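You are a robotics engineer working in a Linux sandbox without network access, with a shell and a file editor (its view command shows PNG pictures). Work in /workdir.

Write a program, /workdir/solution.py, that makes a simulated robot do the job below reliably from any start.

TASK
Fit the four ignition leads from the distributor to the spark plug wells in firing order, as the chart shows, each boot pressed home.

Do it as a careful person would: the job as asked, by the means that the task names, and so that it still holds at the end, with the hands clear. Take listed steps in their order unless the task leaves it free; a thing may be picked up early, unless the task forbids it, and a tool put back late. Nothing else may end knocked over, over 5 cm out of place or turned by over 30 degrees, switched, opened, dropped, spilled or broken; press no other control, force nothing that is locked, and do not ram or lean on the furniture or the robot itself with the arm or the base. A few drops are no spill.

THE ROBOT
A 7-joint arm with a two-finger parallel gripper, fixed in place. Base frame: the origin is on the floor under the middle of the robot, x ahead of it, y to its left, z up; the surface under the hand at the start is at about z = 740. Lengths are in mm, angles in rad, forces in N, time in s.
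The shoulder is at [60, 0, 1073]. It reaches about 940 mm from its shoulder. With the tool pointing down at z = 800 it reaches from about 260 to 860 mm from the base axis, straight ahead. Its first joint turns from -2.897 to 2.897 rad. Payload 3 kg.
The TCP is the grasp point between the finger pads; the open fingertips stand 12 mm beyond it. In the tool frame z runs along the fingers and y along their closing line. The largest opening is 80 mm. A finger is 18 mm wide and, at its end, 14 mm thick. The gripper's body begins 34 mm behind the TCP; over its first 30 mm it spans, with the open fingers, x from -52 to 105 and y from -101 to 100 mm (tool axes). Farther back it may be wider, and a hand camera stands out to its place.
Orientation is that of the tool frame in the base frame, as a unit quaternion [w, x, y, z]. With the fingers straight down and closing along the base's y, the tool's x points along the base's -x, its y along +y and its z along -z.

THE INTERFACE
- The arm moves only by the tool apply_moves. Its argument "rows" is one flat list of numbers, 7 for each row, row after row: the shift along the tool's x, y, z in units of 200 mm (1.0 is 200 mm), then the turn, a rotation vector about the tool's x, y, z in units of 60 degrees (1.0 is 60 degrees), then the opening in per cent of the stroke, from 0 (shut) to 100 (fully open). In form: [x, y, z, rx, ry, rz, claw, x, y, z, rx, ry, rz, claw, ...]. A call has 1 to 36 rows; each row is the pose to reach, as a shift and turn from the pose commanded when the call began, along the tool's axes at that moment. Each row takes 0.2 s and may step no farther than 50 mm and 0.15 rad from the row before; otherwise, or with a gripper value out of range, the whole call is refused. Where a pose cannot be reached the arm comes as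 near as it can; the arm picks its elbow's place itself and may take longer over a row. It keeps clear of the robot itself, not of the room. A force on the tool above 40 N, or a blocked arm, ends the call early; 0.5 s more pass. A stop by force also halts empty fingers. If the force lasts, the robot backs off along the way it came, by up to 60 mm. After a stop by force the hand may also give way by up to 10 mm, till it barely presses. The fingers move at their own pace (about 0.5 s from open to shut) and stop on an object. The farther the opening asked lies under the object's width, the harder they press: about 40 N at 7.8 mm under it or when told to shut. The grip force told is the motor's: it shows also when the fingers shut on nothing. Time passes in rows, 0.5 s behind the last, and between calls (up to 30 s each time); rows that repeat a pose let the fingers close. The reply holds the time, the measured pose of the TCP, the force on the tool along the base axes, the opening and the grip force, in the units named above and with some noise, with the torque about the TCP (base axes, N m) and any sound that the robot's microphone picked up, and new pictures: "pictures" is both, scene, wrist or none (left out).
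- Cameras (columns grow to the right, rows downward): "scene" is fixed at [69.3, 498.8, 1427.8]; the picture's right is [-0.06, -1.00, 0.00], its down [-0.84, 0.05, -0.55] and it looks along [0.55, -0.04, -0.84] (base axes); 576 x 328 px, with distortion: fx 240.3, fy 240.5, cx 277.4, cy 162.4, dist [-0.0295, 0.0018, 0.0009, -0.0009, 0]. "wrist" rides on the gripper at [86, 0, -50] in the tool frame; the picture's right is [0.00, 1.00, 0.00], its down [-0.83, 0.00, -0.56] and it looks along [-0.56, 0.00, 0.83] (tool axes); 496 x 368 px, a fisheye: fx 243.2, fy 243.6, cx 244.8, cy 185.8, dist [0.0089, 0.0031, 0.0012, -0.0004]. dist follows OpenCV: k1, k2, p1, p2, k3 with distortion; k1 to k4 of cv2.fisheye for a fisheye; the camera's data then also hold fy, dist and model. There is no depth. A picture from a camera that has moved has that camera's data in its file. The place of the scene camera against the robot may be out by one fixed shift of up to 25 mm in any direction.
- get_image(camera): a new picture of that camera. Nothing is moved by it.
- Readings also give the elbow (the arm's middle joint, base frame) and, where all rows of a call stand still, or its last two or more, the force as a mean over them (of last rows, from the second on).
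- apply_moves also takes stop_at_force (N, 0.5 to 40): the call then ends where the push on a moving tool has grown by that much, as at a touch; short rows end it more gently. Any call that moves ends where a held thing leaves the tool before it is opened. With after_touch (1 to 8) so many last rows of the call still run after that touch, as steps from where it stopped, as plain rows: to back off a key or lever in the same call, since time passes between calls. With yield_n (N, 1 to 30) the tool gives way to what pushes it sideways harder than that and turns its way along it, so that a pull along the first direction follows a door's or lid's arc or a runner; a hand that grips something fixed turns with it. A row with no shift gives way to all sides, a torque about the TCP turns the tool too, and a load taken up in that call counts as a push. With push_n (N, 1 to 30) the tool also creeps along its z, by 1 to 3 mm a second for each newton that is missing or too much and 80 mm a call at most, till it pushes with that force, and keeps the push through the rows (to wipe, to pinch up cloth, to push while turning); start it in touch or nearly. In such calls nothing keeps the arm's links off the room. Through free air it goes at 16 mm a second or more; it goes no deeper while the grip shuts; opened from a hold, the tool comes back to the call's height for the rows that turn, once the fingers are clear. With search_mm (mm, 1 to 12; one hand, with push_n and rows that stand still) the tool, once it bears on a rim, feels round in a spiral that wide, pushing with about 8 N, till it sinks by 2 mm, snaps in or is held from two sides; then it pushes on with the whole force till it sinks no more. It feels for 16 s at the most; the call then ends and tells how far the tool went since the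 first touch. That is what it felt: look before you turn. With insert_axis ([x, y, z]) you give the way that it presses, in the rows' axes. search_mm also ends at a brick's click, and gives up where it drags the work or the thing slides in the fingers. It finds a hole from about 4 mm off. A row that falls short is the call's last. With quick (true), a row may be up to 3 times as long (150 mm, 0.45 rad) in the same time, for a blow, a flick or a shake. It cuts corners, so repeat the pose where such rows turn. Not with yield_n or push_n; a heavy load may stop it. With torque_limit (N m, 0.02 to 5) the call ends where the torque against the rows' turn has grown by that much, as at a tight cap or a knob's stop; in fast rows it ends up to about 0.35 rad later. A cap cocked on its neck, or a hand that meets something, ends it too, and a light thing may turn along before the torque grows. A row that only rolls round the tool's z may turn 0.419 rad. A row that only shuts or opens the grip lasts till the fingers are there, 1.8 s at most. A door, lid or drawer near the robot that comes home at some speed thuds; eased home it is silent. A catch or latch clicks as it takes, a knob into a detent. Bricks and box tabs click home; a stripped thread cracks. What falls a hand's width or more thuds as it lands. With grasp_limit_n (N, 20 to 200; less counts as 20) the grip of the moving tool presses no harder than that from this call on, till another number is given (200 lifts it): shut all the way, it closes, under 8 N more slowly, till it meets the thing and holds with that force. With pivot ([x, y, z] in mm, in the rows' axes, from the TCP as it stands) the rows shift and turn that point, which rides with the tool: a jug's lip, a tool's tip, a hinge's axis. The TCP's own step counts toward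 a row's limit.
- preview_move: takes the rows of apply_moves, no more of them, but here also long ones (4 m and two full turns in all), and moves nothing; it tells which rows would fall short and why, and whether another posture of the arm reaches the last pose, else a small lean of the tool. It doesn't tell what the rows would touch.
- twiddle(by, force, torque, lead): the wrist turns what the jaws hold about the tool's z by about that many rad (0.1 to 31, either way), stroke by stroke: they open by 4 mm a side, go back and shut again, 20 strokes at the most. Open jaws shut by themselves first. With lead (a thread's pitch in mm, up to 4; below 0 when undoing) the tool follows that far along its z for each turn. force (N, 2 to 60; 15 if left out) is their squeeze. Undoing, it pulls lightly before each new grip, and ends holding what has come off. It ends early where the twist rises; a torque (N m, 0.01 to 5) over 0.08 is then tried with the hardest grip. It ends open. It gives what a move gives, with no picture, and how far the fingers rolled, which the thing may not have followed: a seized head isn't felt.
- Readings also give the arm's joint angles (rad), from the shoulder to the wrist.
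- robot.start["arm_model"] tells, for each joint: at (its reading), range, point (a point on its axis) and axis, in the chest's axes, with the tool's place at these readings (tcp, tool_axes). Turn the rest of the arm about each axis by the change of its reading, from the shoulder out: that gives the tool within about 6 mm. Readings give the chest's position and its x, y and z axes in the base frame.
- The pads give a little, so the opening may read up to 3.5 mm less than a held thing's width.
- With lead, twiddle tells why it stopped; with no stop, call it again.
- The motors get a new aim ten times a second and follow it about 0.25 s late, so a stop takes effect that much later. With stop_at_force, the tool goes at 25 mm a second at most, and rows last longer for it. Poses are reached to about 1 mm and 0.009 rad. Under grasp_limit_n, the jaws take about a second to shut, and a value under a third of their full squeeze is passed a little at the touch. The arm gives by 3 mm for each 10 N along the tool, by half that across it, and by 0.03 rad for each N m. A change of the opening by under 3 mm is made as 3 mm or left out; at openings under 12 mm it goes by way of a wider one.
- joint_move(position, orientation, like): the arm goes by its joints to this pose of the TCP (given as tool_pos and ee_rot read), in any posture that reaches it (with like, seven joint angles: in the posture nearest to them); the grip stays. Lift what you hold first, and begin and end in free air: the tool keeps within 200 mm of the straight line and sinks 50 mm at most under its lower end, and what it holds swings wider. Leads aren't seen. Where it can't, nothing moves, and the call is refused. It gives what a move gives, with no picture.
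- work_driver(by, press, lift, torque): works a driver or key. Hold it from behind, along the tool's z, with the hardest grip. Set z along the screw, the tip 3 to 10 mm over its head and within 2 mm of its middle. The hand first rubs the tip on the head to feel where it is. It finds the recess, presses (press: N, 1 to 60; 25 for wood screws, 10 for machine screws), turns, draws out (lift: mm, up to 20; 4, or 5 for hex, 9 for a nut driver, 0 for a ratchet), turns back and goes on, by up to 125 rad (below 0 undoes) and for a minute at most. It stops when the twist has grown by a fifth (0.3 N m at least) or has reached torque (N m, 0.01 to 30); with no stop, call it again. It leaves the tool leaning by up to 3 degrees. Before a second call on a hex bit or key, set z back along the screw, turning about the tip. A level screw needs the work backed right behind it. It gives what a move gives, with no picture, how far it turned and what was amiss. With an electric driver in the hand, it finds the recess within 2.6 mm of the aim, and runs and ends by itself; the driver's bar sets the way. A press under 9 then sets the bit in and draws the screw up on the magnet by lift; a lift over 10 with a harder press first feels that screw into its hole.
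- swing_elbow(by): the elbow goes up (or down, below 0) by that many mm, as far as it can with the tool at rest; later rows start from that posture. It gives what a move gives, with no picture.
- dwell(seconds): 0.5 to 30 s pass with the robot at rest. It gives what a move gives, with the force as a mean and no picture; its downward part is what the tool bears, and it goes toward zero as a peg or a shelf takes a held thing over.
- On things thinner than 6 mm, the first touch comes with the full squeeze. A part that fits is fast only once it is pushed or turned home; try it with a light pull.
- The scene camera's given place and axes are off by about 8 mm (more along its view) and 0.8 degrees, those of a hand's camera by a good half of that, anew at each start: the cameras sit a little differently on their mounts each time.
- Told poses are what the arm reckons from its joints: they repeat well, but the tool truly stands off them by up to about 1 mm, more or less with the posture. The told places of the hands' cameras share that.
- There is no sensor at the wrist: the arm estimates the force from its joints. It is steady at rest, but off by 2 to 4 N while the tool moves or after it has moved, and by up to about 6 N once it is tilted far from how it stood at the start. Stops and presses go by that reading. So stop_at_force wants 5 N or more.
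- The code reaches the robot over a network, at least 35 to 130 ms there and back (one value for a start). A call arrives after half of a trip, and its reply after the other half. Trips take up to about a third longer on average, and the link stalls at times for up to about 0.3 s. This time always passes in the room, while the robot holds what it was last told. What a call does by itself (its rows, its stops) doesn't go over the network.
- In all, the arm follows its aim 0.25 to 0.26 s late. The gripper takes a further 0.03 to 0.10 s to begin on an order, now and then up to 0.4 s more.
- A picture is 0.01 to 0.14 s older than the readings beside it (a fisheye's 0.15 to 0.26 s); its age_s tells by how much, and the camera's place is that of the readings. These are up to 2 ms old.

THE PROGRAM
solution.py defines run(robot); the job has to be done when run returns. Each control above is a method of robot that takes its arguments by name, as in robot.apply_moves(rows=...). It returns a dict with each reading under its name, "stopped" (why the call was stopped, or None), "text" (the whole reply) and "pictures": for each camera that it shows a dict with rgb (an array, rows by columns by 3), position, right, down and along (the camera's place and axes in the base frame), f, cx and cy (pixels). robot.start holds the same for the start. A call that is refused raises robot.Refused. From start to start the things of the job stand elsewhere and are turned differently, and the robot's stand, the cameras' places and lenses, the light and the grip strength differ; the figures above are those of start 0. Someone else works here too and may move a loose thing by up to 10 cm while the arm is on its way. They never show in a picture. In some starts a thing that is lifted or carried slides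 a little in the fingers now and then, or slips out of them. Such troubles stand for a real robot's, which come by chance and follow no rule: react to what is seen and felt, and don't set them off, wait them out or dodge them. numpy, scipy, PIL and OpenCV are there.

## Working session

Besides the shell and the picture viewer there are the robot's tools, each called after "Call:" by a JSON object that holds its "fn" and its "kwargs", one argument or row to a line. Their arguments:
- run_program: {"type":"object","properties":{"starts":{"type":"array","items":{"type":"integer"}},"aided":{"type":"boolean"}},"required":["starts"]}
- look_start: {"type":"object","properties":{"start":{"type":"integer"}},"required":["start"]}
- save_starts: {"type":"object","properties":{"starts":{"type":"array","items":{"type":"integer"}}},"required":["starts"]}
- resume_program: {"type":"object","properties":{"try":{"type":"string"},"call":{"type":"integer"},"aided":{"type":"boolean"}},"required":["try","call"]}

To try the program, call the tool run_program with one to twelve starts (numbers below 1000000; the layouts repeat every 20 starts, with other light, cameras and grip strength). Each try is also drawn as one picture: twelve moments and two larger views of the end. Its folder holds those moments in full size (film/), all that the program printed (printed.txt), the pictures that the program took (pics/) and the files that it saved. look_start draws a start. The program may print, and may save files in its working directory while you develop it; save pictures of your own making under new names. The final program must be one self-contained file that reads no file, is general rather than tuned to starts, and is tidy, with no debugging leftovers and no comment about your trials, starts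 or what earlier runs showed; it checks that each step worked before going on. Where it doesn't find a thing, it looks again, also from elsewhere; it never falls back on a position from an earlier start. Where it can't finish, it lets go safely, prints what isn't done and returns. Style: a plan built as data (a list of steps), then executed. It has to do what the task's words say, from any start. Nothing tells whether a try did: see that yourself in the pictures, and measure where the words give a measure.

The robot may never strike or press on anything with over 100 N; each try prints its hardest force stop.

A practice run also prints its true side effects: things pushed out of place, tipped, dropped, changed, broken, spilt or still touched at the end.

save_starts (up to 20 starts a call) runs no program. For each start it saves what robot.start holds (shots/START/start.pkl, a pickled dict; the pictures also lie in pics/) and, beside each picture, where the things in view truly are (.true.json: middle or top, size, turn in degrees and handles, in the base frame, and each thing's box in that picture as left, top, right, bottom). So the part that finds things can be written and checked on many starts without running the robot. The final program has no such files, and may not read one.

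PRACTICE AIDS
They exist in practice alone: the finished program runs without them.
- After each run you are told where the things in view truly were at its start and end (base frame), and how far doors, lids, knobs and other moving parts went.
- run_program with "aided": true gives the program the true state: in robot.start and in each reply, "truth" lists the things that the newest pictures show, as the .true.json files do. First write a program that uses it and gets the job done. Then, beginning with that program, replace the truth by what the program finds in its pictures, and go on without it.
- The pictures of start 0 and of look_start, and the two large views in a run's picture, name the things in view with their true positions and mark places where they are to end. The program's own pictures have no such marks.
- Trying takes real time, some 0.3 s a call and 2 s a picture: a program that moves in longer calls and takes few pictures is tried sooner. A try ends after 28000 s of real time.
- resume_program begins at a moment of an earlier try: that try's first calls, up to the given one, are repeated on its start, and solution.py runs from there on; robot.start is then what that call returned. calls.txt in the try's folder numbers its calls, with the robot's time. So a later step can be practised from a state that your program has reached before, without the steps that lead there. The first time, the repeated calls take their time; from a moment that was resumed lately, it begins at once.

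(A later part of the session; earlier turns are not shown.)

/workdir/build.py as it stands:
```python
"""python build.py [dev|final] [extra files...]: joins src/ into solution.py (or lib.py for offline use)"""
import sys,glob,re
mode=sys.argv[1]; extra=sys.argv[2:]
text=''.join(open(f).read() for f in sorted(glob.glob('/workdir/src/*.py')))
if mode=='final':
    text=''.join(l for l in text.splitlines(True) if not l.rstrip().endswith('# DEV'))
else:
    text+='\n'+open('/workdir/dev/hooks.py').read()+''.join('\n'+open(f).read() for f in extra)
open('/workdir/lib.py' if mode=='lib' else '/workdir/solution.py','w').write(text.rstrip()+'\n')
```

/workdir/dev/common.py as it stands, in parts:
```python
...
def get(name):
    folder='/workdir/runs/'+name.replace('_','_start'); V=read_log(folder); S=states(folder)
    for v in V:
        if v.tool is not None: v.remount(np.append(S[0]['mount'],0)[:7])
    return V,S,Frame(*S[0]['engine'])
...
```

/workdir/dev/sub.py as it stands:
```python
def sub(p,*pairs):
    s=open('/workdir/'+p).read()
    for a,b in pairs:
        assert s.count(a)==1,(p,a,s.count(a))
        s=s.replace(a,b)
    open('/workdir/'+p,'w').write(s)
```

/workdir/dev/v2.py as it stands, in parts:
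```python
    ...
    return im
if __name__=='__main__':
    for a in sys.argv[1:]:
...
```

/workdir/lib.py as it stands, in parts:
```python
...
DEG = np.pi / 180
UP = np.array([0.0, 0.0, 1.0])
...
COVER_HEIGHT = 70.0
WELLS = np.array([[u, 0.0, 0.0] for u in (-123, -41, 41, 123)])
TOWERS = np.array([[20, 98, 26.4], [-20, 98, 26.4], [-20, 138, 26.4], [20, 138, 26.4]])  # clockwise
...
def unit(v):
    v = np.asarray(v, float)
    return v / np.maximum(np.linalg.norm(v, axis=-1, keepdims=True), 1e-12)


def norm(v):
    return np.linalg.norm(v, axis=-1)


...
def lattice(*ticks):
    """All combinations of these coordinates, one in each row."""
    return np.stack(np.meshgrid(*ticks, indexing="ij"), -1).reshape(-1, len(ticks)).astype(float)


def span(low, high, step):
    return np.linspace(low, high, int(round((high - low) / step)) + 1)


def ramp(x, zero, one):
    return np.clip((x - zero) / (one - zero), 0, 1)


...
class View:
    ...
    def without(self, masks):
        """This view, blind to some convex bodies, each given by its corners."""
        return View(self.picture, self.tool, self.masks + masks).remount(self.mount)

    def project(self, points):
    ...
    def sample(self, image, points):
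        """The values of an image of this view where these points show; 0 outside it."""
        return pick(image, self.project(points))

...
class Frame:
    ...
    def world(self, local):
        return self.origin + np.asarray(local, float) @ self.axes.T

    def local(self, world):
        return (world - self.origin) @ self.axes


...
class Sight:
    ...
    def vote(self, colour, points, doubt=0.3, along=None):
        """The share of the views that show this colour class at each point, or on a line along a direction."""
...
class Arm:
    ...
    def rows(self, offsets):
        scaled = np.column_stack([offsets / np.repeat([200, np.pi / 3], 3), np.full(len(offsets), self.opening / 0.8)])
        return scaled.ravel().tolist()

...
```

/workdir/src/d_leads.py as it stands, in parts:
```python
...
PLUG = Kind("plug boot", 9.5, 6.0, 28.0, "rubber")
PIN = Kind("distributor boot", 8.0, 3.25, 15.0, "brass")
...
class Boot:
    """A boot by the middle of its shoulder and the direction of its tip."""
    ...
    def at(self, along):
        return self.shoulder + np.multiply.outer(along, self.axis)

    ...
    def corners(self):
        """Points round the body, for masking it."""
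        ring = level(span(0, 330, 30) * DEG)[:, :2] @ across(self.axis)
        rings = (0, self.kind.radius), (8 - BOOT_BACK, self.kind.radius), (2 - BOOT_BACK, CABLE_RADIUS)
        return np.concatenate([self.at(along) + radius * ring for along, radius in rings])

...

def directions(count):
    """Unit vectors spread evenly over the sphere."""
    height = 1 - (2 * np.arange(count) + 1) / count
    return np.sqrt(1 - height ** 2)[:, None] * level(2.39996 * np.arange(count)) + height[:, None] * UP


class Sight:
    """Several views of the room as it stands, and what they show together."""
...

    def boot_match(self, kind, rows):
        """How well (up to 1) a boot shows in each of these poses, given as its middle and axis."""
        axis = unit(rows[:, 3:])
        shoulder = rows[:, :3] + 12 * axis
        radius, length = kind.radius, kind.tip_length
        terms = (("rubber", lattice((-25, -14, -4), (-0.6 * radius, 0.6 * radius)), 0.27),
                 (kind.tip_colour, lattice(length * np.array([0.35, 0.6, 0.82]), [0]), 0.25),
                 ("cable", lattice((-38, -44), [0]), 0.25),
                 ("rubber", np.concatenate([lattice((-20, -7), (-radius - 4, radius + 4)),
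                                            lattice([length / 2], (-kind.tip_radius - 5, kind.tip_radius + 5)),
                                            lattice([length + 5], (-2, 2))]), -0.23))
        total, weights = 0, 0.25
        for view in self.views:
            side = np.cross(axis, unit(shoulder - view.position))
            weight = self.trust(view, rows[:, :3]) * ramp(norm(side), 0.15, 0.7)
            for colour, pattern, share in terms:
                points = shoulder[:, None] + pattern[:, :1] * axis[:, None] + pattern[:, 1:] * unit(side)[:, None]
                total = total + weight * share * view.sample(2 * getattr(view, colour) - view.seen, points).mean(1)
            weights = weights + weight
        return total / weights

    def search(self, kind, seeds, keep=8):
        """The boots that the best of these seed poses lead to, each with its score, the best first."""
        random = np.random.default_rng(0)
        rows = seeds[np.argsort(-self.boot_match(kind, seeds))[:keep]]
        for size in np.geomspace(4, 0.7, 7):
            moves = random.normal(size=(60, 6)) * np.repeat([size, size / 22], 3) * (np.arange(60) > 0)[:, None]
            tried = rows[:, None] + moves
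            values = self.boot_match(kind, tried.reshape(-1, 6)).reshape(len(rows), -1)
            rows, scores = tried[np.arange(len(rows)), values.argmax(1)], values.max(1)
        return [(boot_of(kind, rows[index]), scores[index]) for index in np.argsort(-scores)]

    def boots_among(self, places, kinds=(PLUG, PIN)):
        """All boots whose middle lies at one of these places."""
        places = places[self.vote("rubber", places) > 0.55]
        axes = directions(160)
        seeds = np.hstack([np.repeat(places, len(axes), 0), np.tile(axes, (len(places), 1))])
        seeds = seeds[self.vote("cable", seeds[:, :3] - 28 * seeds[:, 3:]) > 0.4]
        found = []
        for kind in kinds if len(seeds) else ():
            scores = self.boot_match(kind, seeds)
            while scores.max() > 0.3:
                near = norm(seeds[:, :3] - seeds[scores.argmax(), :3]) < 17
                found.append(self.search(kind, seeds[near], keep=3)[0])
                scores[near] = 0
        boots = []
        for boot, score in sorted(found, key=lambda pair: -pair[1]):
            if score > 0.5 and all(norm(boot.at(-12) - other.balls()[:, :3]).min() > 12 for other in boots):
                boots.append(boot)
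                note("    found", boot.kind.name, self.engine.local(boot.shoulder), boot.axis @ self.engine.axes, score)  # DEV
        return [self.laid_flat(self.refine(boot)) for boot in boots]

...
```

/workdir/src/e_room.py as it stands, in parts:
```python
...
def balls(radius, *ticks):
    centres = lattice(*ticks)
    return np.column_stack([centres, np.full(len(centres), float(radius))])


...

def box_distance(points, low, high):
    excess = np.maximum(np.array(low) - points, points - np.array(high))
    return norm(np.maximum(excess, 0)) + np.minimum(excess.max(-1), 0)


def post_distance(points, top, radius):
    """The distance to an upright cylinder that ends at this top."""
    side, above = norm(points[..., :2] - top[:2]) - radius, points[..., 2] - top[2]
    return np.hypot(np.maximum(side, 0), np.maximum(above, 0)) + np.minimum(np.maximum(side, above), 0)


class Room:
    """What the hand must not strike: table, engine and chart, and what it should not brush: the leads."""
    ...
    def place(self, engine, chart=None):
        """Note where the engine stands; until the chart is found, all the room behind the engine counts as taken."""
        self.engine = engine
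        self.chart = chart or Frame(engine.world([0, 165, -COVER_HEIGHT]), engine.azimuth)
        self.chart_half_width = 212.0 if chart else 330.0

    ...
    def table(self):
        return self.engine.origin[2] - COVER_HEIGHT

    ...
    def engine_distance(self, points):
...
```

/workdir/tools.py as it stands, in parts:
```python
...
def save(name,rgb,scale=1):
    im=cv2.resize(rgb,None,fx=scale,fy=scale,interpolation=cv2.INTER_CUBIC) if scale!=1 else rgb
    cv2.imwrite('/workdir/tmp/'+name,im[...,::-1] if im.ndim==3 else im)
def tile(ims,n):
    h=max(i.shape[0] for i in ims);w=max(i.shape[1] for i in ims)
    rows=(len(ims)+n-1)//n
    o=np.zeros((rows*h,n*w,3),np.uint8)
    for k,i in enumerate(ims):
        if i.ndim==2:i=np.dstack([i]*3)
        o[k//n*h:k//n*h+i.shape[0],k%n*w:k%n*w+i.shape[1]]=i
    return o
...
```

View /workdir/tmp/v.png

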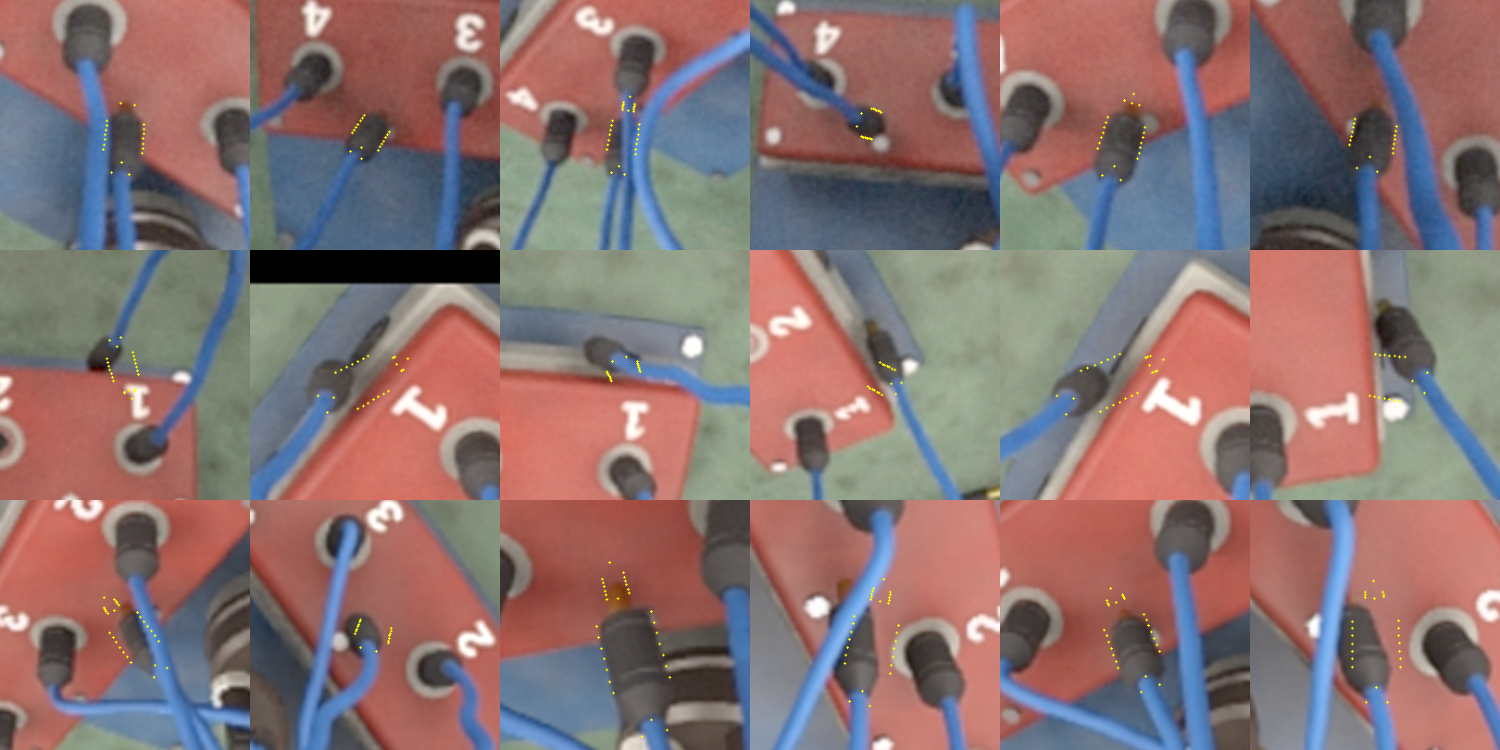

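```bash
cd /workdir; python - <<'E'
import sys; sys.path.insert(0,'/workdir/dev')
from sub import sub
s=open('src/d_leads.py').read()
a=s.index('    def boot_match(self'); b=s.index('    def search(self')
s=s[:a]+'''    def boot_match(self, kind, rows):
        """How well (up to 1) a boot shows in each of these poses, given as its middle and axis."""
        axis = unit(rows[:, 3:])
        shoulder = rows[:, :3] + 12 * axis
        radius, length = kind.radius, kind.tip_length
        terms = (("rubber", lattice((-25, -14, -3), (-0.7 * radius, 0.7 * radius)), 0.3),
                 (kind.tip_colour, lattice(length * np.array([0.35, 0.6, 0.82]), [0]), 0.2),
                 ("cable", lattice((-37, -43), [0]), 0.25),
                 ("rubber", lattice((-20, -7), (-radius - 3.5, radius + 3.5)), -0.11),
                 ("rubber", np.concatenate([lattice([length / 2], (-kind.tip_radius - 5, kind.tip_radius + 5)),
                                            lattice([length + 5], (-2, 2))]), -0.14))
        totals, weights = np.zeros((len(terms), len(rows))), np.full((len(terms), len(rows)), 0.2)
        for view in self.views:
            toward = unit(view.position - shoulder)
            side, facing = np.cross(toward, axis), np.sum(toward * axis, 1)[:, None]
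            trust = self.trust(view, rows[:, :3])[:, None]
            for index, (colour, pattern, _) in enumerate(terms):
                along = pattern[:, 0]
                points = shoulder[:, None] + pattern[:, :1] * axis[:, None] + pattern[:, 1:] * unit(side)[:, None]
                beyond = np.maximum(along, -26 - along)
                peeping = ramp(beyond * norm(side)[:, None] - radius * np.abs(facing), -1, 2)
                weight = trust * np.where((beyond > 0) & (along * facing < 0), peeping, 1)
                totals[index] += (weight * view.sample(2 * getattr(view, colour) - view.seen, points)).mean(1)
                weights[index] += weight.mean(1)
        sunk = -solid_gap(self.engine.local(shoulder + length * axis))
        return [share for _, _, share in terms] @ (totals / weights) - 0.3 * ramp(sunk, 1, 9)

'''+s[b:]
s=s.replace('''def directions(count):''','''def box_distance(points, low, high):
    excess = np.maximum(np.array(low) - points, points - np.array(high))
    return norm(np.maximum(excess, 0)) + np.minimum(excess.max(-1), 0)


def solid_gap(local):
    """The distance from points in the engine frame to the valve cover or the table."""
    return np.minimum(box_distance(local, (-158, -45, -80), (158, 45, 0)), local[..., 2] + COVER_HEIGHT)


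def directions(count):''')
s=s.replace("all(norm(boot.at(-12) - other.balls()[:, :3]).min() > 12 for other in boots)","all(norm(boot.balls()[:, None, :3] - other.balls()[:, :3]).min() > 7 for other in boots)")
s=s.replace("seeds[near], keep=3)","seeds[near], keep=6)")
open('src/d_leads.py','w').write(s)
sub('src/e_room.py',('''def box_distance(points, low, high):
    excess = np.maximum(np.array(low) - points, points - np.array(high))
    return norm(np.maximum(excess, 0)) + np.minimum(excess.max(-1), 0)


''',''))
E
python build.py lib; cd dev; cat > b1.py <<'E'
"""free-pin benchmark on logged watch states"""
from common import *
from multiprocessing import Pool
def run(name):
    out=[]; V,S,E=get(name); room=Room(); room.place(E); sc=[]
    lib.note=lambda *a: sc.append(round(float(a[-1]),2)) if 'found' in a[0] else None
    P=E.world(lattice(span(-300,300,6),span(-180,240,6),span(-62,82,6))); P=P[room.engine_distance(P)>4]
    for s in S:
        if s['tag']!='watch': continue
        n=s['n']; views=[v for v in V[n-8:n] if v.tool is not None and v.seen is not None and norm(v.masks[10].mean(0)-v.masks[13].mean(0))>85 and v.tag==V[n-1].tag]
        T={(t['name'][0],*np.round(np.array(t['centre'])/4)):t for v in views for t in v.truth if 'boot' in t['name']}.values()
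        seated=[];free=[]
        for t in T:
            c=E.local(np.array(t['centre'])); k=PLUG if t['name'][0]=='s' else PIN; Q=WELLS if k is PLUG else TOWERS; d=norm((Q-c)[:,:2])
            if d.min()<4: seated.append(Boot(k,E.world(Q[d.argmin()]),-UP))
            elif k is PIN and (t['tilt']<80 or c[2]>-59): free.append(t)
        if not free: continue
        t=free[-1]; sight=Sight([v.without([b.corners() for b in seated]) for v in views],E); sc.clear(); t0=time.time()
        B=sight.boots_among(P[norm(P-t['centre'])<130],[PIN])
        out.append(f"{name} t{views[-1].t} n{len(views)} true {E.local(np.array(t['centre'])).round()} {t['tilt']} "+(f"err {(B[0].at(-9.5)-t['centre']).round(1)} tilt {np.arccos(-B[0].axis[2])/DEG:.0f}" if B else 'NONE')+f" {sc} {time.time()-t0:.0f}s")
    return '\n'.join(out)
if __name__=='__main__':
    with Pool(2) as p:
        for o in p.imap(run,sys.argv[1:]): print(o)
E
OMP_NUM_THREADS=1 python b1.py 013_0 013_2 013_5 013_8 011_4
```

```text
013_0 t213.5 n6 true [-154.   62.  -37.] 8 err [-2.8 -1.6  5.3] tilt 9 [0.56] 1s
013_0 t255.5 n6 true [-154.   62.  -37.] 8 err [-4.7 -8.   0.7] tilt 26 [0.56] 1s
013_0 t316.0 n6 true [-34. 116.  17.] 80 err [-0.7 -0.6  0.5] tilt 82 [0.75] 1s
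013_0 t361.5 n6 true [-185.   60.  -48.] 33 err [-0.8  0.2 -1. ] tilt 33 [0.67] 0s
013_0 t395.3 n6 true [-185.   60.  -48.] 33 err [-0.3  0.5 -0.1] tilt 34 [0.76] 0s
013_0 t431.7 n6 true [-185.   60.  -48.] 33 err [-0.1  0.4 -0.3] tilt 34 [0.82] 0s
013_0 t590.4 n6 true [76. 14. 24.] 11 err [-0.1 -1.   0.7] tilt 12 [0.66] 1s
013_0 t752.6 n6 true [86. 24. 25.] 3 err [-0.1 -0.2  0.1] tilt 2 [0.59] 1s
013_0 t949.3 n8 true [ -0. -10.  24.] 16 err [ 0.3 -0.7  0.2] tilt 18 [0.7] 1s
013_0 t1003.0 n6 true [  2. -13.  24.] 17 err [-0.3 -0.1  0.1] tilt 18 [0.67] 1s
013_2 t221.5 n6 true [-106.  -60.  -17.] 5 err [ 5.4 -2.9  2.9] tilt 16 [0.61] 1s
013_2 t292.8 n6 true [ 19.  64. -53.] 95 err [-4.9 -3.  14.2] tilt 44 [0.57] 0s
013_2 t358.4 n6 true [-50. -78. -54.] 88 err [0.8 0.4 0.8] tilt 90 [0.78] 0s
013_2 t658.8 n6 true [105.   6.  24.] 15 err [-0.  -0.2  0.2] tilt 16 [0.69, 0.59] 1s
013_2 t804.3 n6 true [85. 27. 25.] 2 err [0.3 0.1 0.1] tilt 3 [0.62, 0.51] 1s
013_5 t131.9 n6 true [-86.  17.  25.] 7 err [-0.3  0.2 -0.3] tilt 7 [0.69] 1s
013_5 t278.4 n6 true [78. 18. 25.] 8 err [-0.7  0.2  0.8] tilt 12 [0.66] 1s
013_5 t437.6 n6 true [83.  9. 23.] 27 err [ 0.4 -0.1 -0. ] tilt 28 [0.64, 0.55] 1s
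013_5 t748.4 n8 true [-2. 24. 24.] 20 err [-0.2  0.5 -0.3] tilt 22 [0.69, 0.52] 2s
013_5 t815.6 n8 true [-3. 25. 24.] 21 err [-0.3 -0.2 -0.2] tilt 21 [0.73, 0.57] 2s
013_5 t884.4 n8 true [-3. 25. 24.] 21 err [-6.  -1.1  5.7] tilt 29 [0.64] 1s
013_5 t979.7 n8 true [ 3. 53.  9.] 6 NONE [] 1s
013_8 t218.9 n6 true [-87.   9.  24.] 11 err [-1.1 -0.9  1.4] tilt 10 [0.69] 1s
013_8 t346.6 n6 true [80. 11. 25.] 10 err [ 1.  -1.4  0.6] tilt 10 [0.73] 1s
013_8 t541.3 n8 true [89. 22. 25.] 6 err [0.2 0.  0. ] tilt 5 [0.76] 1s
013_8 t614.9 n8 true [89. 22. 25.] 4 err [-0.5 -0.1 -0.1] tilt 3 [0.62] 1s
013_8 t658.6 n6 true [89. 21. 25.] 3 err [-0.1 -0.   0.5] tilt 4 [0.68] 1s
013_8 t813.7 n6 true [ 3. -7. 24.] 0 err [-0.5 -1.5  1. ] tilt 0 [0.7, 0.57] 1s
011_4 t118.1 n4 true [-112.   19.   22.] 30 err [-0.4  0.3  0.3] tilt 30 [0.55] 0s
```

```bash
cd /workdir/dev; cat > t22.py <<'E'
from common import *
V,S,E=get('013_5'); st=lambda t:min(S,key=lambda s:abs(V[s['n']-1].t-t))
good=Boot(PIN,*st(815)['leads'][-1][0][PIN.name]); bad=Boot(PIN,*st(884)['leads'][-1][0][PIN.name]); n=st(884)['n']
views=V[n-8:n]; sg=Sight(views,E)
print(sg.boot_match(PIN,np.array([good.row,bad.row])))
for v in views: print(Sight([v],E).boot_match(PIN,np.array([good.row,bad.row])), v.sample(v.rubber,good.at(np.array([-25,-12,-3]))))
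print(sg.vote('rubber',good.at(np.array([-25,-18,-12,-6]))),sg.vote('cable',good.at(np.array([-40,-45]))))
def crop(v,b,im):
    c=v.project(b.at(-5)); M=np.array([[2,0,2*(45-c[0])],[0,2,2*(45-c[1])]]); return cv2.warpAffine(im,M,(180,180))
ims=[crop(v,good,np.asarray(v.picture['rgb'])) for v in views]+[crop(v,good,(np.dstack([v.brass*.5,v.rubber,v.cable])*255).astype(np.uint8)) for v in views]
V,S,E=get('013_0'); good=Boot(PIN,*st(213)['leads'][0][0][PIN.name]); n=st(213)['n']; views=V[n-6:n]+V[n+7:n+9]
ims+=[crop(v,good,np.asarray(v.picture['rgb'])) for v in views]+[crop(v,good,(np.dstack([v.brass*.5,v.rubber,v.cable])*255).astype(np.uint8)) for v in views]
tools.save('v.png',tools.tile(ims,8))
E
python t22.py
```

```text
[0.63175334 0.60915872]
[0.6002705  0.56222532] [1. 1. 1.]
[0.51687239 0.51028936] [0.95219964 1.         1.        ]
[0.42830869 0.38117607] [0.         0.34672463 0.6648753 ]
[0.41706352 0.25051582] [0. 1. 1.]
[0.72220248 0.66578108] [1. 1. 1.]
[0.34918506 0.35678669] [1.         0.28136125 0.        ]
[0.58805059 0.5378662 ] [1.         1.         0.82344717]
[0.2978717  0.55353558] [1. 1. 1.]
[0.72321317 0.82141598 0.79150741 0.77812094] [0.9626791  0.96288334]
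```

View /workdir/tmp/v.png

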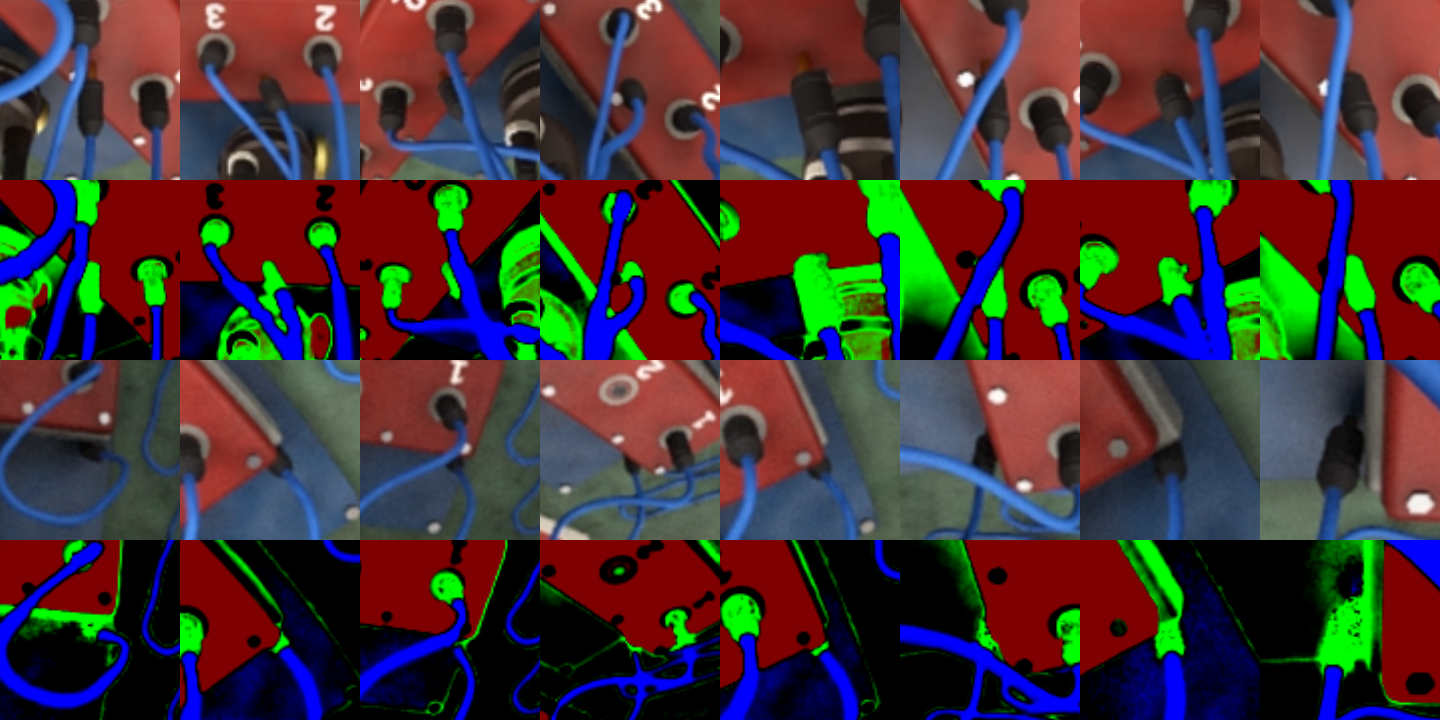

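```bash
cd /workdir; wc -l src/*.py; cat src/a_head.py src/b_view.py src/c_engine.py
```

```text
   97 src/a_head.py
  127 src/b_view.py
  179 src/c_engine.py
  318 src/d_leads.py
  129 src/e_room.py
  195 src/f_arm.py
  371 src/g_plan.py
   58 src/g_touch.py
  138 src/h1_hand.py
  149 src/h2_scout.py
  158 src/i_job.py
 1919 total
"""Fit four ignition leads between the distributor and the spark plug wells.

Lengths are in mm and angles in rad, in the robot's base frame unless a name says otherwise.
The engine frame has its origin on the valve cover midway between the wells; u runs from
well 1 to well 4 and v toward the distributor.
"""
from collections.abc import Callable
from contextlib import suppress
from dataclasses import dataclass
from functools import cache, cached_property, partial
from itertools import permutations, product

import cv2
import numpy as np
from scipy import ndimage
from scipy.optimize import least_squares
from scipy.spatial import cKDTree
from scipy.spatial.transform import Rotation

DEG = np.pi / 180
UP = np.array([0.0, 0.0, 1.0])

TABLE_Z = 740.0
COVER_HEIGHT = 70.0
WELLS = np.array([[u, 0.0, 0.0] for u in (-123, -41, 41, 123)])
TOWERS = np.array([[20, 98, 26.4], [-20, 98, 26.4], [-20, 138, 26.4], [20, 138, 26.4]])  # clockwise
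CHART_LEAN = 28 * DEG
CHART_TOWERS = np.array([[26, 148], [-26, 148], [-26, 200], [26, 200]])  # across and up its face, clockwise


class Trouble(Exception):
    """A step did not work."""


# ---------------------------------------------------------------- geometry

def unit(v):
    v = np.asarray(v, float)
    return v / np.maximum(np.linalg.norm(v, axis=-1, keepdims=True), 1e-12)


def norm(v):
    return np.linalg.norm(v, axis=-1)


def wrap(angle):
    return (angle + np.pi) % (2 * np.pi) - np.pi


def level(azimuth):
    """The level unit vector with this azimuth."""
    return np.stack([np.cos(azimuth), np.sin(azimuth), np.zeros_like(azimuth)], -1)


def azimuth_of(v):
    return np.arctan2(v[..., 1], v[..., 0])


def turn(rotvec):
    return Rotation.from_rotvec(rotvec).as_matrix()


def rotvec_of(matrix):
    return Rotation.from_matrix(matrix).as_rotvec()


def swing(a, b):
    """The rotation vector of the shortest turn that takes direction a to direction b."""
    axis = np.cross(a, b)
    return unit(axis) * np.arctan2(norm(axis), np.sum(a * b, -1))[..., None]


def across(axis):
    """Two unit vectors at right angles to this axis and to each other."""
    first = unit(np.cross(axis, np.where(np.abs(axis[..., 2:]) < 0.9, UP, [1.0, 0, 0])))
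    return first, np.cross(axis, first)


def lean(heading, tilt):
    """Tool axes with the fingers tilted from straight down toward the heading, the camera behind."""
    z = np.sin(tilt) * level(heading) - np.cos(tilt) * UP
    x = -np.cos(tilt) * level(heading) - np.sin(tilt) * UP
    return np.stack([x, np.cross(z, x), z], -1)


def lattice(*ticks):
    """All combinations of these coordinates, one in each row."""
    return np.stack(np.meshgrid(*ticks, indexing="ij"), -1).reshape(-1, len(ticks)).astype(float)


def span(low, high, step):
    return np.linspace(low, high, int(round((high - low) / step)) + 1)


def ramp(x, zero, one):
    return np.clip((x - zero) / (one - zero), 0, 1)


# ---------------------------------------------------------------- pictures

class View:
    """A picture, its camera and the colour classes of its pixels."""

    def __init__(self, picture, tool=None, masks=()):
        self.picture, self.tool, self.masks = picture, tool, list(masks)
        self.middle = np.array([picture["cx"], picture["cy"]])
        self.remount(np.zeros(7))

    def remount(self, mount):
        """Correct the camera's told place by a shift and a turn along its own axes, and its focal length."""
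        self.mount = mount
        told = np.array([self.picture[name] for name in ("right", "down", "along")], float).T
        self.position = np.array(self.picture["position"], float) + told @ mount[:3]
        self.axes = told @ turn(mount[3:6])
        self.focal = np.array([self.picture["f"], self.picture.get("fy", self.picture["f"])]) * (1 + mount[6])
        return self

    def without(self, masks):
        """This view, blind to some convex bodies, each given by its corners."""
        return View(self.picture, self.tool, self.masks + masks).remount(self.mount)

    def project(self, points):
        x, y, z = np.moveaxis((points - self.position) @ self.axes, -1, 0)
        k = self.picture.get("dist", np.zeros(5))
        if self.picture.get("model") == "fisheye":
            radius = np.hypot(x, y) + 1e-9
            angle = np.arctan2(radius, z)
            a2 = angle * angle
            scale = angle * (1 + a2 * (k[0] + a2 * (k[1] + a2 * (k[2] + a2 * k[3])))) / radius
        else:
            z = np.maximum(z, 1e-3)
            r2 = np.minimum((x * x + y * y) / (z * z), 3)
            scale = (1 + r2 * (k[0] + r2 * k[1])) / z
        return np.stack([x * scale, y * scale], -1) * self.focal + self.middle

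    def sample(self, image, points):
        """The values of an image of this view where these points show; 0 outside it."""
        return pick(image, self.project(points))

    @cached_property
    def colour(self):
        return cv2.GaussianBlur(np.asarray(self.picture["rgb"], np.float32), (0, 0), 0.6)

    @cached_property
    def shares(self):
        """The shares of red, green and blue in each pixel."""
        lifted = self.colour + 6
        return np.moveaxis(lifted / lifted.sum(-1, keepdims=True), -1, 0)

    @cached_property
    def seen(self):
        """1 where the picture shows neither a masked body nor the lens's rim."""
        rows, columns = np.indices(self.colour.shape[:2])
        mask = np.ones(rows.shape, np.uint8)
        if self.tool is not None:
            mask[np.hypot(columns - self.middle[0], rows - self.middle[1]) > 1.07 * self.focal[0]] = 0
        for corners in self.masks:
            cv2.fillConvexPoly(mask, cv2.convexHull(self.project(corners).round().astype(np.int32)), 0)
        return cv2.erode(mask, np.ones((5, 5), np.uint8), borderValue=0).astype(np.float32)

    @cached_property
    def red(self):
        r, g, _ = self.shares
        return ramp(r - g, 0.17, 0.3) * self.seen

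    @cached_property
    def blue(self):
        r, g, b = self.shares
        return ramp(b - np.maximum(r, g), 0.03, 0.11) * self.seen

    @cached_property
    def green(self):
        r, g, b = self.shares
        return ramp(g - (r + b) / 2, 0.02, 0.04) * ramp(g - np.maximum(r, b), -0.03, 0) * self.seen

    @cached_property
    def cable(self):
        r, g, b = self.shares
        return ramp(b - np.maximum(r, g), 0.09, 0.19) * self.seen

    @cached_property
    def ridge(self):
        """Like cable, but highest along the middle of a thin stripe."""
        fine, wide = (cv2.GaussianBlur(self.cable, (0, 0), sigma) for sigma in (1.5, 9))
        return 1.4 * fine * (1 - 0.7 * wide)

    @cached_property
    def opponent(self):
        """Brightness and two colour differences, for finding edges."""
        mix = np.array([[1 / 3, 1 / 3, 1 / 3], [-1.25, 2.5, -1.25], [0.8, 0, -0.8]], np.float32)
        return cv2.GaussianBlur(self.colour, (0, 0), 0.6) @ mix.T

    @cached_property
    def brass(self):
        """Yellow to red, as brass mirrors the cover that it stands on."""
        r, g, b = self.shares
        return ramp(r - b, 0.1, 0.18) * ramp(r - g, -0.02, 0.03) * self.seen

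    @cached_property
    def rubber(self):
        r, g, b = self.shares
        grey = ramp(np.abs(g - (r + b) / 2), 0.048, 0.018) * ramp(np.abs(r - b - 0.04), 0.14, 0.07)
        return grey * ramp(self.colour.max(-1), 115, 80) * self.seen


def pick(image, pixels):
    """Interpolate an image at any array of pixel places."""
    flat = pixels.reshape(-1, 2).astype(np.float32)
    count = len(flat)
    sheet = np.concatenate([flat, np.zeros((1024 - count % 1024, 2), np.float32)]).reshape(-1, 1024, 2)
    values = cv2.remap(image, sheet, None, cv2.INTER_LINEAR)
    return values.reshape((-1,) + image.shape[2:])[:count].reshape(pixels.shape[:-1] + image.shape[2:])


def hand_outline(pose, opening):
    """Convex parts of what the wrist camera sees of the hand."""
    gap = opening / 2
    parts = [lattice((-60, 22), (y, y + 21), (-70, -29)) for y in range(-105, 105, 21)]
    for side in (-1, 1):
        pad = lattice((-10, 10), side * np.array([gap - 1, gap + 15]), (-8, 13))
        root = lattice((-12, 12), side * np.array([gap + 8, gap + 29]), (-40, -24))
        parts += [pad, root, np.concatenate([pad[pad[:, 2] < 0], root[root[:, 2] > -30]])]
    return [pose[0] + part @ pose[1].T for part in parts]


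# ---------------------------------------------------------------- finding the engine

@dataclass
class Frame:
    """An upright frame; its second axis has this azimuth."""
    origin: np.ndarray
    azimuth: float

    @property
    def axes(self):
        return np.column_stack([level(self.azimuth - np.pi / 2), level(self.azimuth), UP])

    def world(self, local):
        return self.origin + np.asarray(local, float) @ self.axes.T

    def local(self, world):
        return (world - self.origin) @ self.axes


def placed(frames, local):
    """Points of a pattern placed in each of many frames, given as rows of x, y, z and azimuth."""
    u, v = level(frames[:, 3] - np.pi / 2)[:, None], level(frames[:, 3])[:, None]
    return frames[:, None, :3] + local[:, :1] * u + local[:, 1:2] * v + local[:, 2:] * UP


def engine_match(view, frames):
    """How well (up to 1) the red cover, its rings and the blue plate show in each of these frames."""
    ring = np.concatenate([well + 12.5 * level(span(0, 300, 60) * DEG) for well in WELLS])
    cover = np.concatenate([lattice((-148, -97, -67, -15, 15, 67, 97, 148), (-36, -10, 18), [0]),
                            lattice(WELLS[:, 0], (22, 37), [0])])
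    beside = np.concatenate([lattice(span(-150, 150, 50), (-78, 66), [0]), lattice((-180, 180), (-30, 0, 30), [0])])
    plate = lattice((-165, -125, -85, 85, 125, 165), (110, 150), [-61])
    red, blue = 2 * view.red - view.seen, 2 * view.blue - view.seen
    terms = ((red, cover, 0.4), (red, ring, -0.15), (red, beside, -0.25), (blue, plate, 0.2))
    return sum(weight * view.sample(image, placed(frames, pattern)).mean(1) for image, pattern, weight in terms)


def climb(score, seeds, steps, rounds=4, keep=12):
    """Maximise a score of rows of numbers by ever finer lattices round the best rows."""
    moves = lattice(*[(-step, 0, step) if step else [0] for step in steps])
    rows = seeds[np.argsort(-score(seeds))[:keep]]
    for size in np.repeat(0.5 ** np.arange(rounds), 2):
        tried = rows[:, None] + size * moves
        values = score(tried.reshape(-1, len(steps))).reshape(len(rows), -1)
        rows, best = tried[np.arange(len(rows)), values.argmax(1)], values.max(1)
    order = np.argsort(-best)
    return rows[order], best[order]


def spot_engine(view):
    """The likeliest engine frame in one picture, and its score."""
    height = TABLE_Z + COVER_HEIGHT
    places = lattice(span(-900, 900, 14), span(-900, 900, 14), [height])
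    places = places[view.sample(cv2.dilate(view.red, np.ones((9, 9))), places) > 0.5]
    if not len(places):
        return None, -1.0
    azimuths = span(0, 352, 8) * DEG
    seeds = np.column_stack([np.repeat(places, len(azimuths), 0), np.tile(azimuths, len(places))])
    rows, scores = climb(lambda frames: engine_match(view, frames), seeds, (8, 8, 0, 4 * DEG), keep=30)
    return Frame(rows[0, :3], rows[0, 3]), scores[0]


def patch(view, image, centre, reach, step):
    """A square of the level plane round a point, as seen from above; rows go along x."""
    ticks = span(-reach, reach, step)
    points = (centre + lattice(ticks, ticks, [0])).reshape(len(ticks), len(ticks), 3)
    return view.sample(image, points), points


def find_ring(view, centre, is_well, reach):
    """The pixel at the middle of the well's or tower's ring near a point; None if it doesn't show."""
    step, size = 0.25, 18.0 if is_well else 7.0
    red, green, _ = np.moveaxis(view.colour, -1, 0)
    image, points = patch(view, red - green if is_well else green, centre, size + reach, step)
    if patch(view, view.seen, centre, size, 2)[0].mean() < 0.97:
        return None
    ticks = span(-size, size, step)
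    radius = np.hypot(*np.meshgrid(ticks, ticks))
    if is_well:
        shapes = [(radius > 15) + 0.7 * ((radius > 7.5) & (radius < 10))]
    else:
        shapes = [(radius < 5.0) * np.where(radius > 3.5, 1.0, inner) for inner in (-0.4, 0.2, 1.0)]
    blur = 0.9 * norm(centre - view.position) / view.focal[0] / step
    scores = np.max([cv2.matchTemplate(image, cv2.GaussianBlur(shape.astype(np.float32), (0, 0), blur),
                                       cv2.TM_CCOEFF_NORMED) for shape in shapes], 0)
    row, column = np.unravel_index(scores.argmax(), scores.shape)
    if scores.max() < 0.6 or min(row, column) == 0 or max(row, column) == len(scores) - 1:
        return None
    return view.project(points[row + len(ticks) // 2, column + len(ticks) // 2])


def calibrate(views, engine):
    """Fit the wrist camera's mount, the engine's frame and its eight sockets to several views."""
    nominal = np.concatenate([WELLS, TOWERS])

    def unpack(x):
        frame = Frame(engine.origin + x[7:10], engine.azimuth + x[10] / 200)
        return x[:7] / [1, 1, 1, 200, 200, 200, 1000], frame, frame.world(nominal + x[11:].reshape(-1, 3))

    def misfit(x):
        mount, _, sockets = unpack(x)
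        errors = [view.remount(mount).project(sockets[index]) - pixel for view, index, pixel in sightings]
        return np.concatenate(errors + [x[:7] / 20, x[9:10] / 3, x[11:] / 1.5])

    x = np.zeros(11 + nominal.size)
    for reach, count in ((16, 4), (6, 8), (3, 8)):
        mount, _, sockets = unpack(x)
        sightings = [(view, index, find_ring(view.remount(mount), sockets[index], index < 4, reach))
                     for view in views for index in range(count)]
        sightings = [sighting for sighting in sightings if sighting[2] is not None]
        fit = least_squares(misfit, x, loss="soft_l1", f_scale=0.6)
        x = fit.x
    errors = np.abs(misfit(x)[:2 * len(sightings)])
    note("calibrate", len(sightings), "rms", np.sqrt(np.mean(errors ** 2)), "max", errors.max(), "mount", x[:7], "z", unpack(x)[1].origin)  # DEV
    if len(sightings) < 20 or np.median(errors) > 1:
        raise Trouble("the engine does not show clearly enough")
    return unpack(x)


def on_chart(points):
    """Points given across and up the chart's face, in the frame at the middle of its lower edge."""
    return points @ np.array([[1, 0, 0], [0, np.sin(CHART_LEAN), np.cos(CHART_LEAN)]])


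def spot_chart(views, engine):
    """The frame of the chart that stands behind the engine, found by its red strip."""
    strip = on_chart(np.concatenate([lattice(span(-154, 154, 22), (27, 84)), lattice((-154, -82, 0, 82, 154), [56])]))
    around = on_chart(np.concatenate([lattice(span(-154, 154, 22), (12, 99)),
                                      lattice([-169, *WELLS[:, 0], 169], (44, 68))]))

    def score(frames):
        return np.mean([view.sample(2 * view.red - view.seen, placed(frames, pattern)).mean(1) * sign
                        for view in views for pattern, sign in ((strip, 1), (around, -1))], 0)

    seeds = lattice(span(-300, 300, 25), span(140, 400, 13), [-COVER_HEIGHT], span(-40, 40, 8) * DEG)
    seeds = np.column_stack([engine.world(seeds[:, :3]), engine.azimuth + seeds[:, 3]])
    rows, scores = climb(score, seeds, (10, 10, 0, 4 * DEG))
    note("chart", engine.local(rows[0, :3]), wrap(rows[0, 3] - engine.azimuth) / DEG, scores[0])  # DEV
    if scores[0] < 0.15:
        raise Trouble("the chart is not in sight")
    return Frame(rows[0, :3], rows[0, 3])


def read_chart(views, chart):
    """The cylinders' numbers round the chart's distributor, clockwise from 1.

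    The figures on the drawn cap are compared with the figures 1 to 4 on the drawn cover.
    """
    disc = lattice(span(-1, 1, 0.1), span(-1, 1, 0.1))
    disc = disc[norm(disc) <= 1]

    def glyphs(view, centres, radius):
        points = chart.world(on_chart(centres[:, None] + radius * disc))
        grey = view.sample(view.colour[..., 1], points)
        return unit(grey - grey.mean(1, keepdims=True)) * (view.sample(view.seen, points).min() > 0.99)

    figures = unit([sum(glyphs(view, np.array([[u, 56]]), 19.5)[0] for view in views) for u in WELLS[:, 0]])
    shifts = lattice(span(-5, 5, 1), span(-5, 5, 1))
    likeness = np.array([np.max([(glyphs(view, centre + shifts, 14) @ figures.T).max(0) for view in views], 0)
                         for centre in CHART_TOWERS])
    ranked = sorted(permutations(range(4)), key=lambda order: -likeness[range(4), order].sum())
    best, second = (likeness[range(4), order] for order in ranked[:2])
    note("read", ranked[0], best, second)  # DEV
    if best.min() < 0.6 or best.sum() - second.sum() < 0.15:
        raise Trouble("the chart can't be read")
    return [int(number) + 1 for number in np.roll(ranked[0], -ranked[0].index(0))]


def collared_tower(views, towers):
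    """The index of the tower with the white collar."""
    collar = 11.2 * level(span(0, 345, 15) * DEG) - 14 * UP
    brightness = np.median([view.sample(view.colour.min(-1) * view.seen, towers[:, None] + collar).mean(1)
                            for view in views], 0)
    note("collar", brightness)  # DEV
    if brightness.max() < 1.25 * np.sort(brightness)[-2]:
        raise Trouble("no tower shows a white collar")
    return int(brightness.argmax())
```

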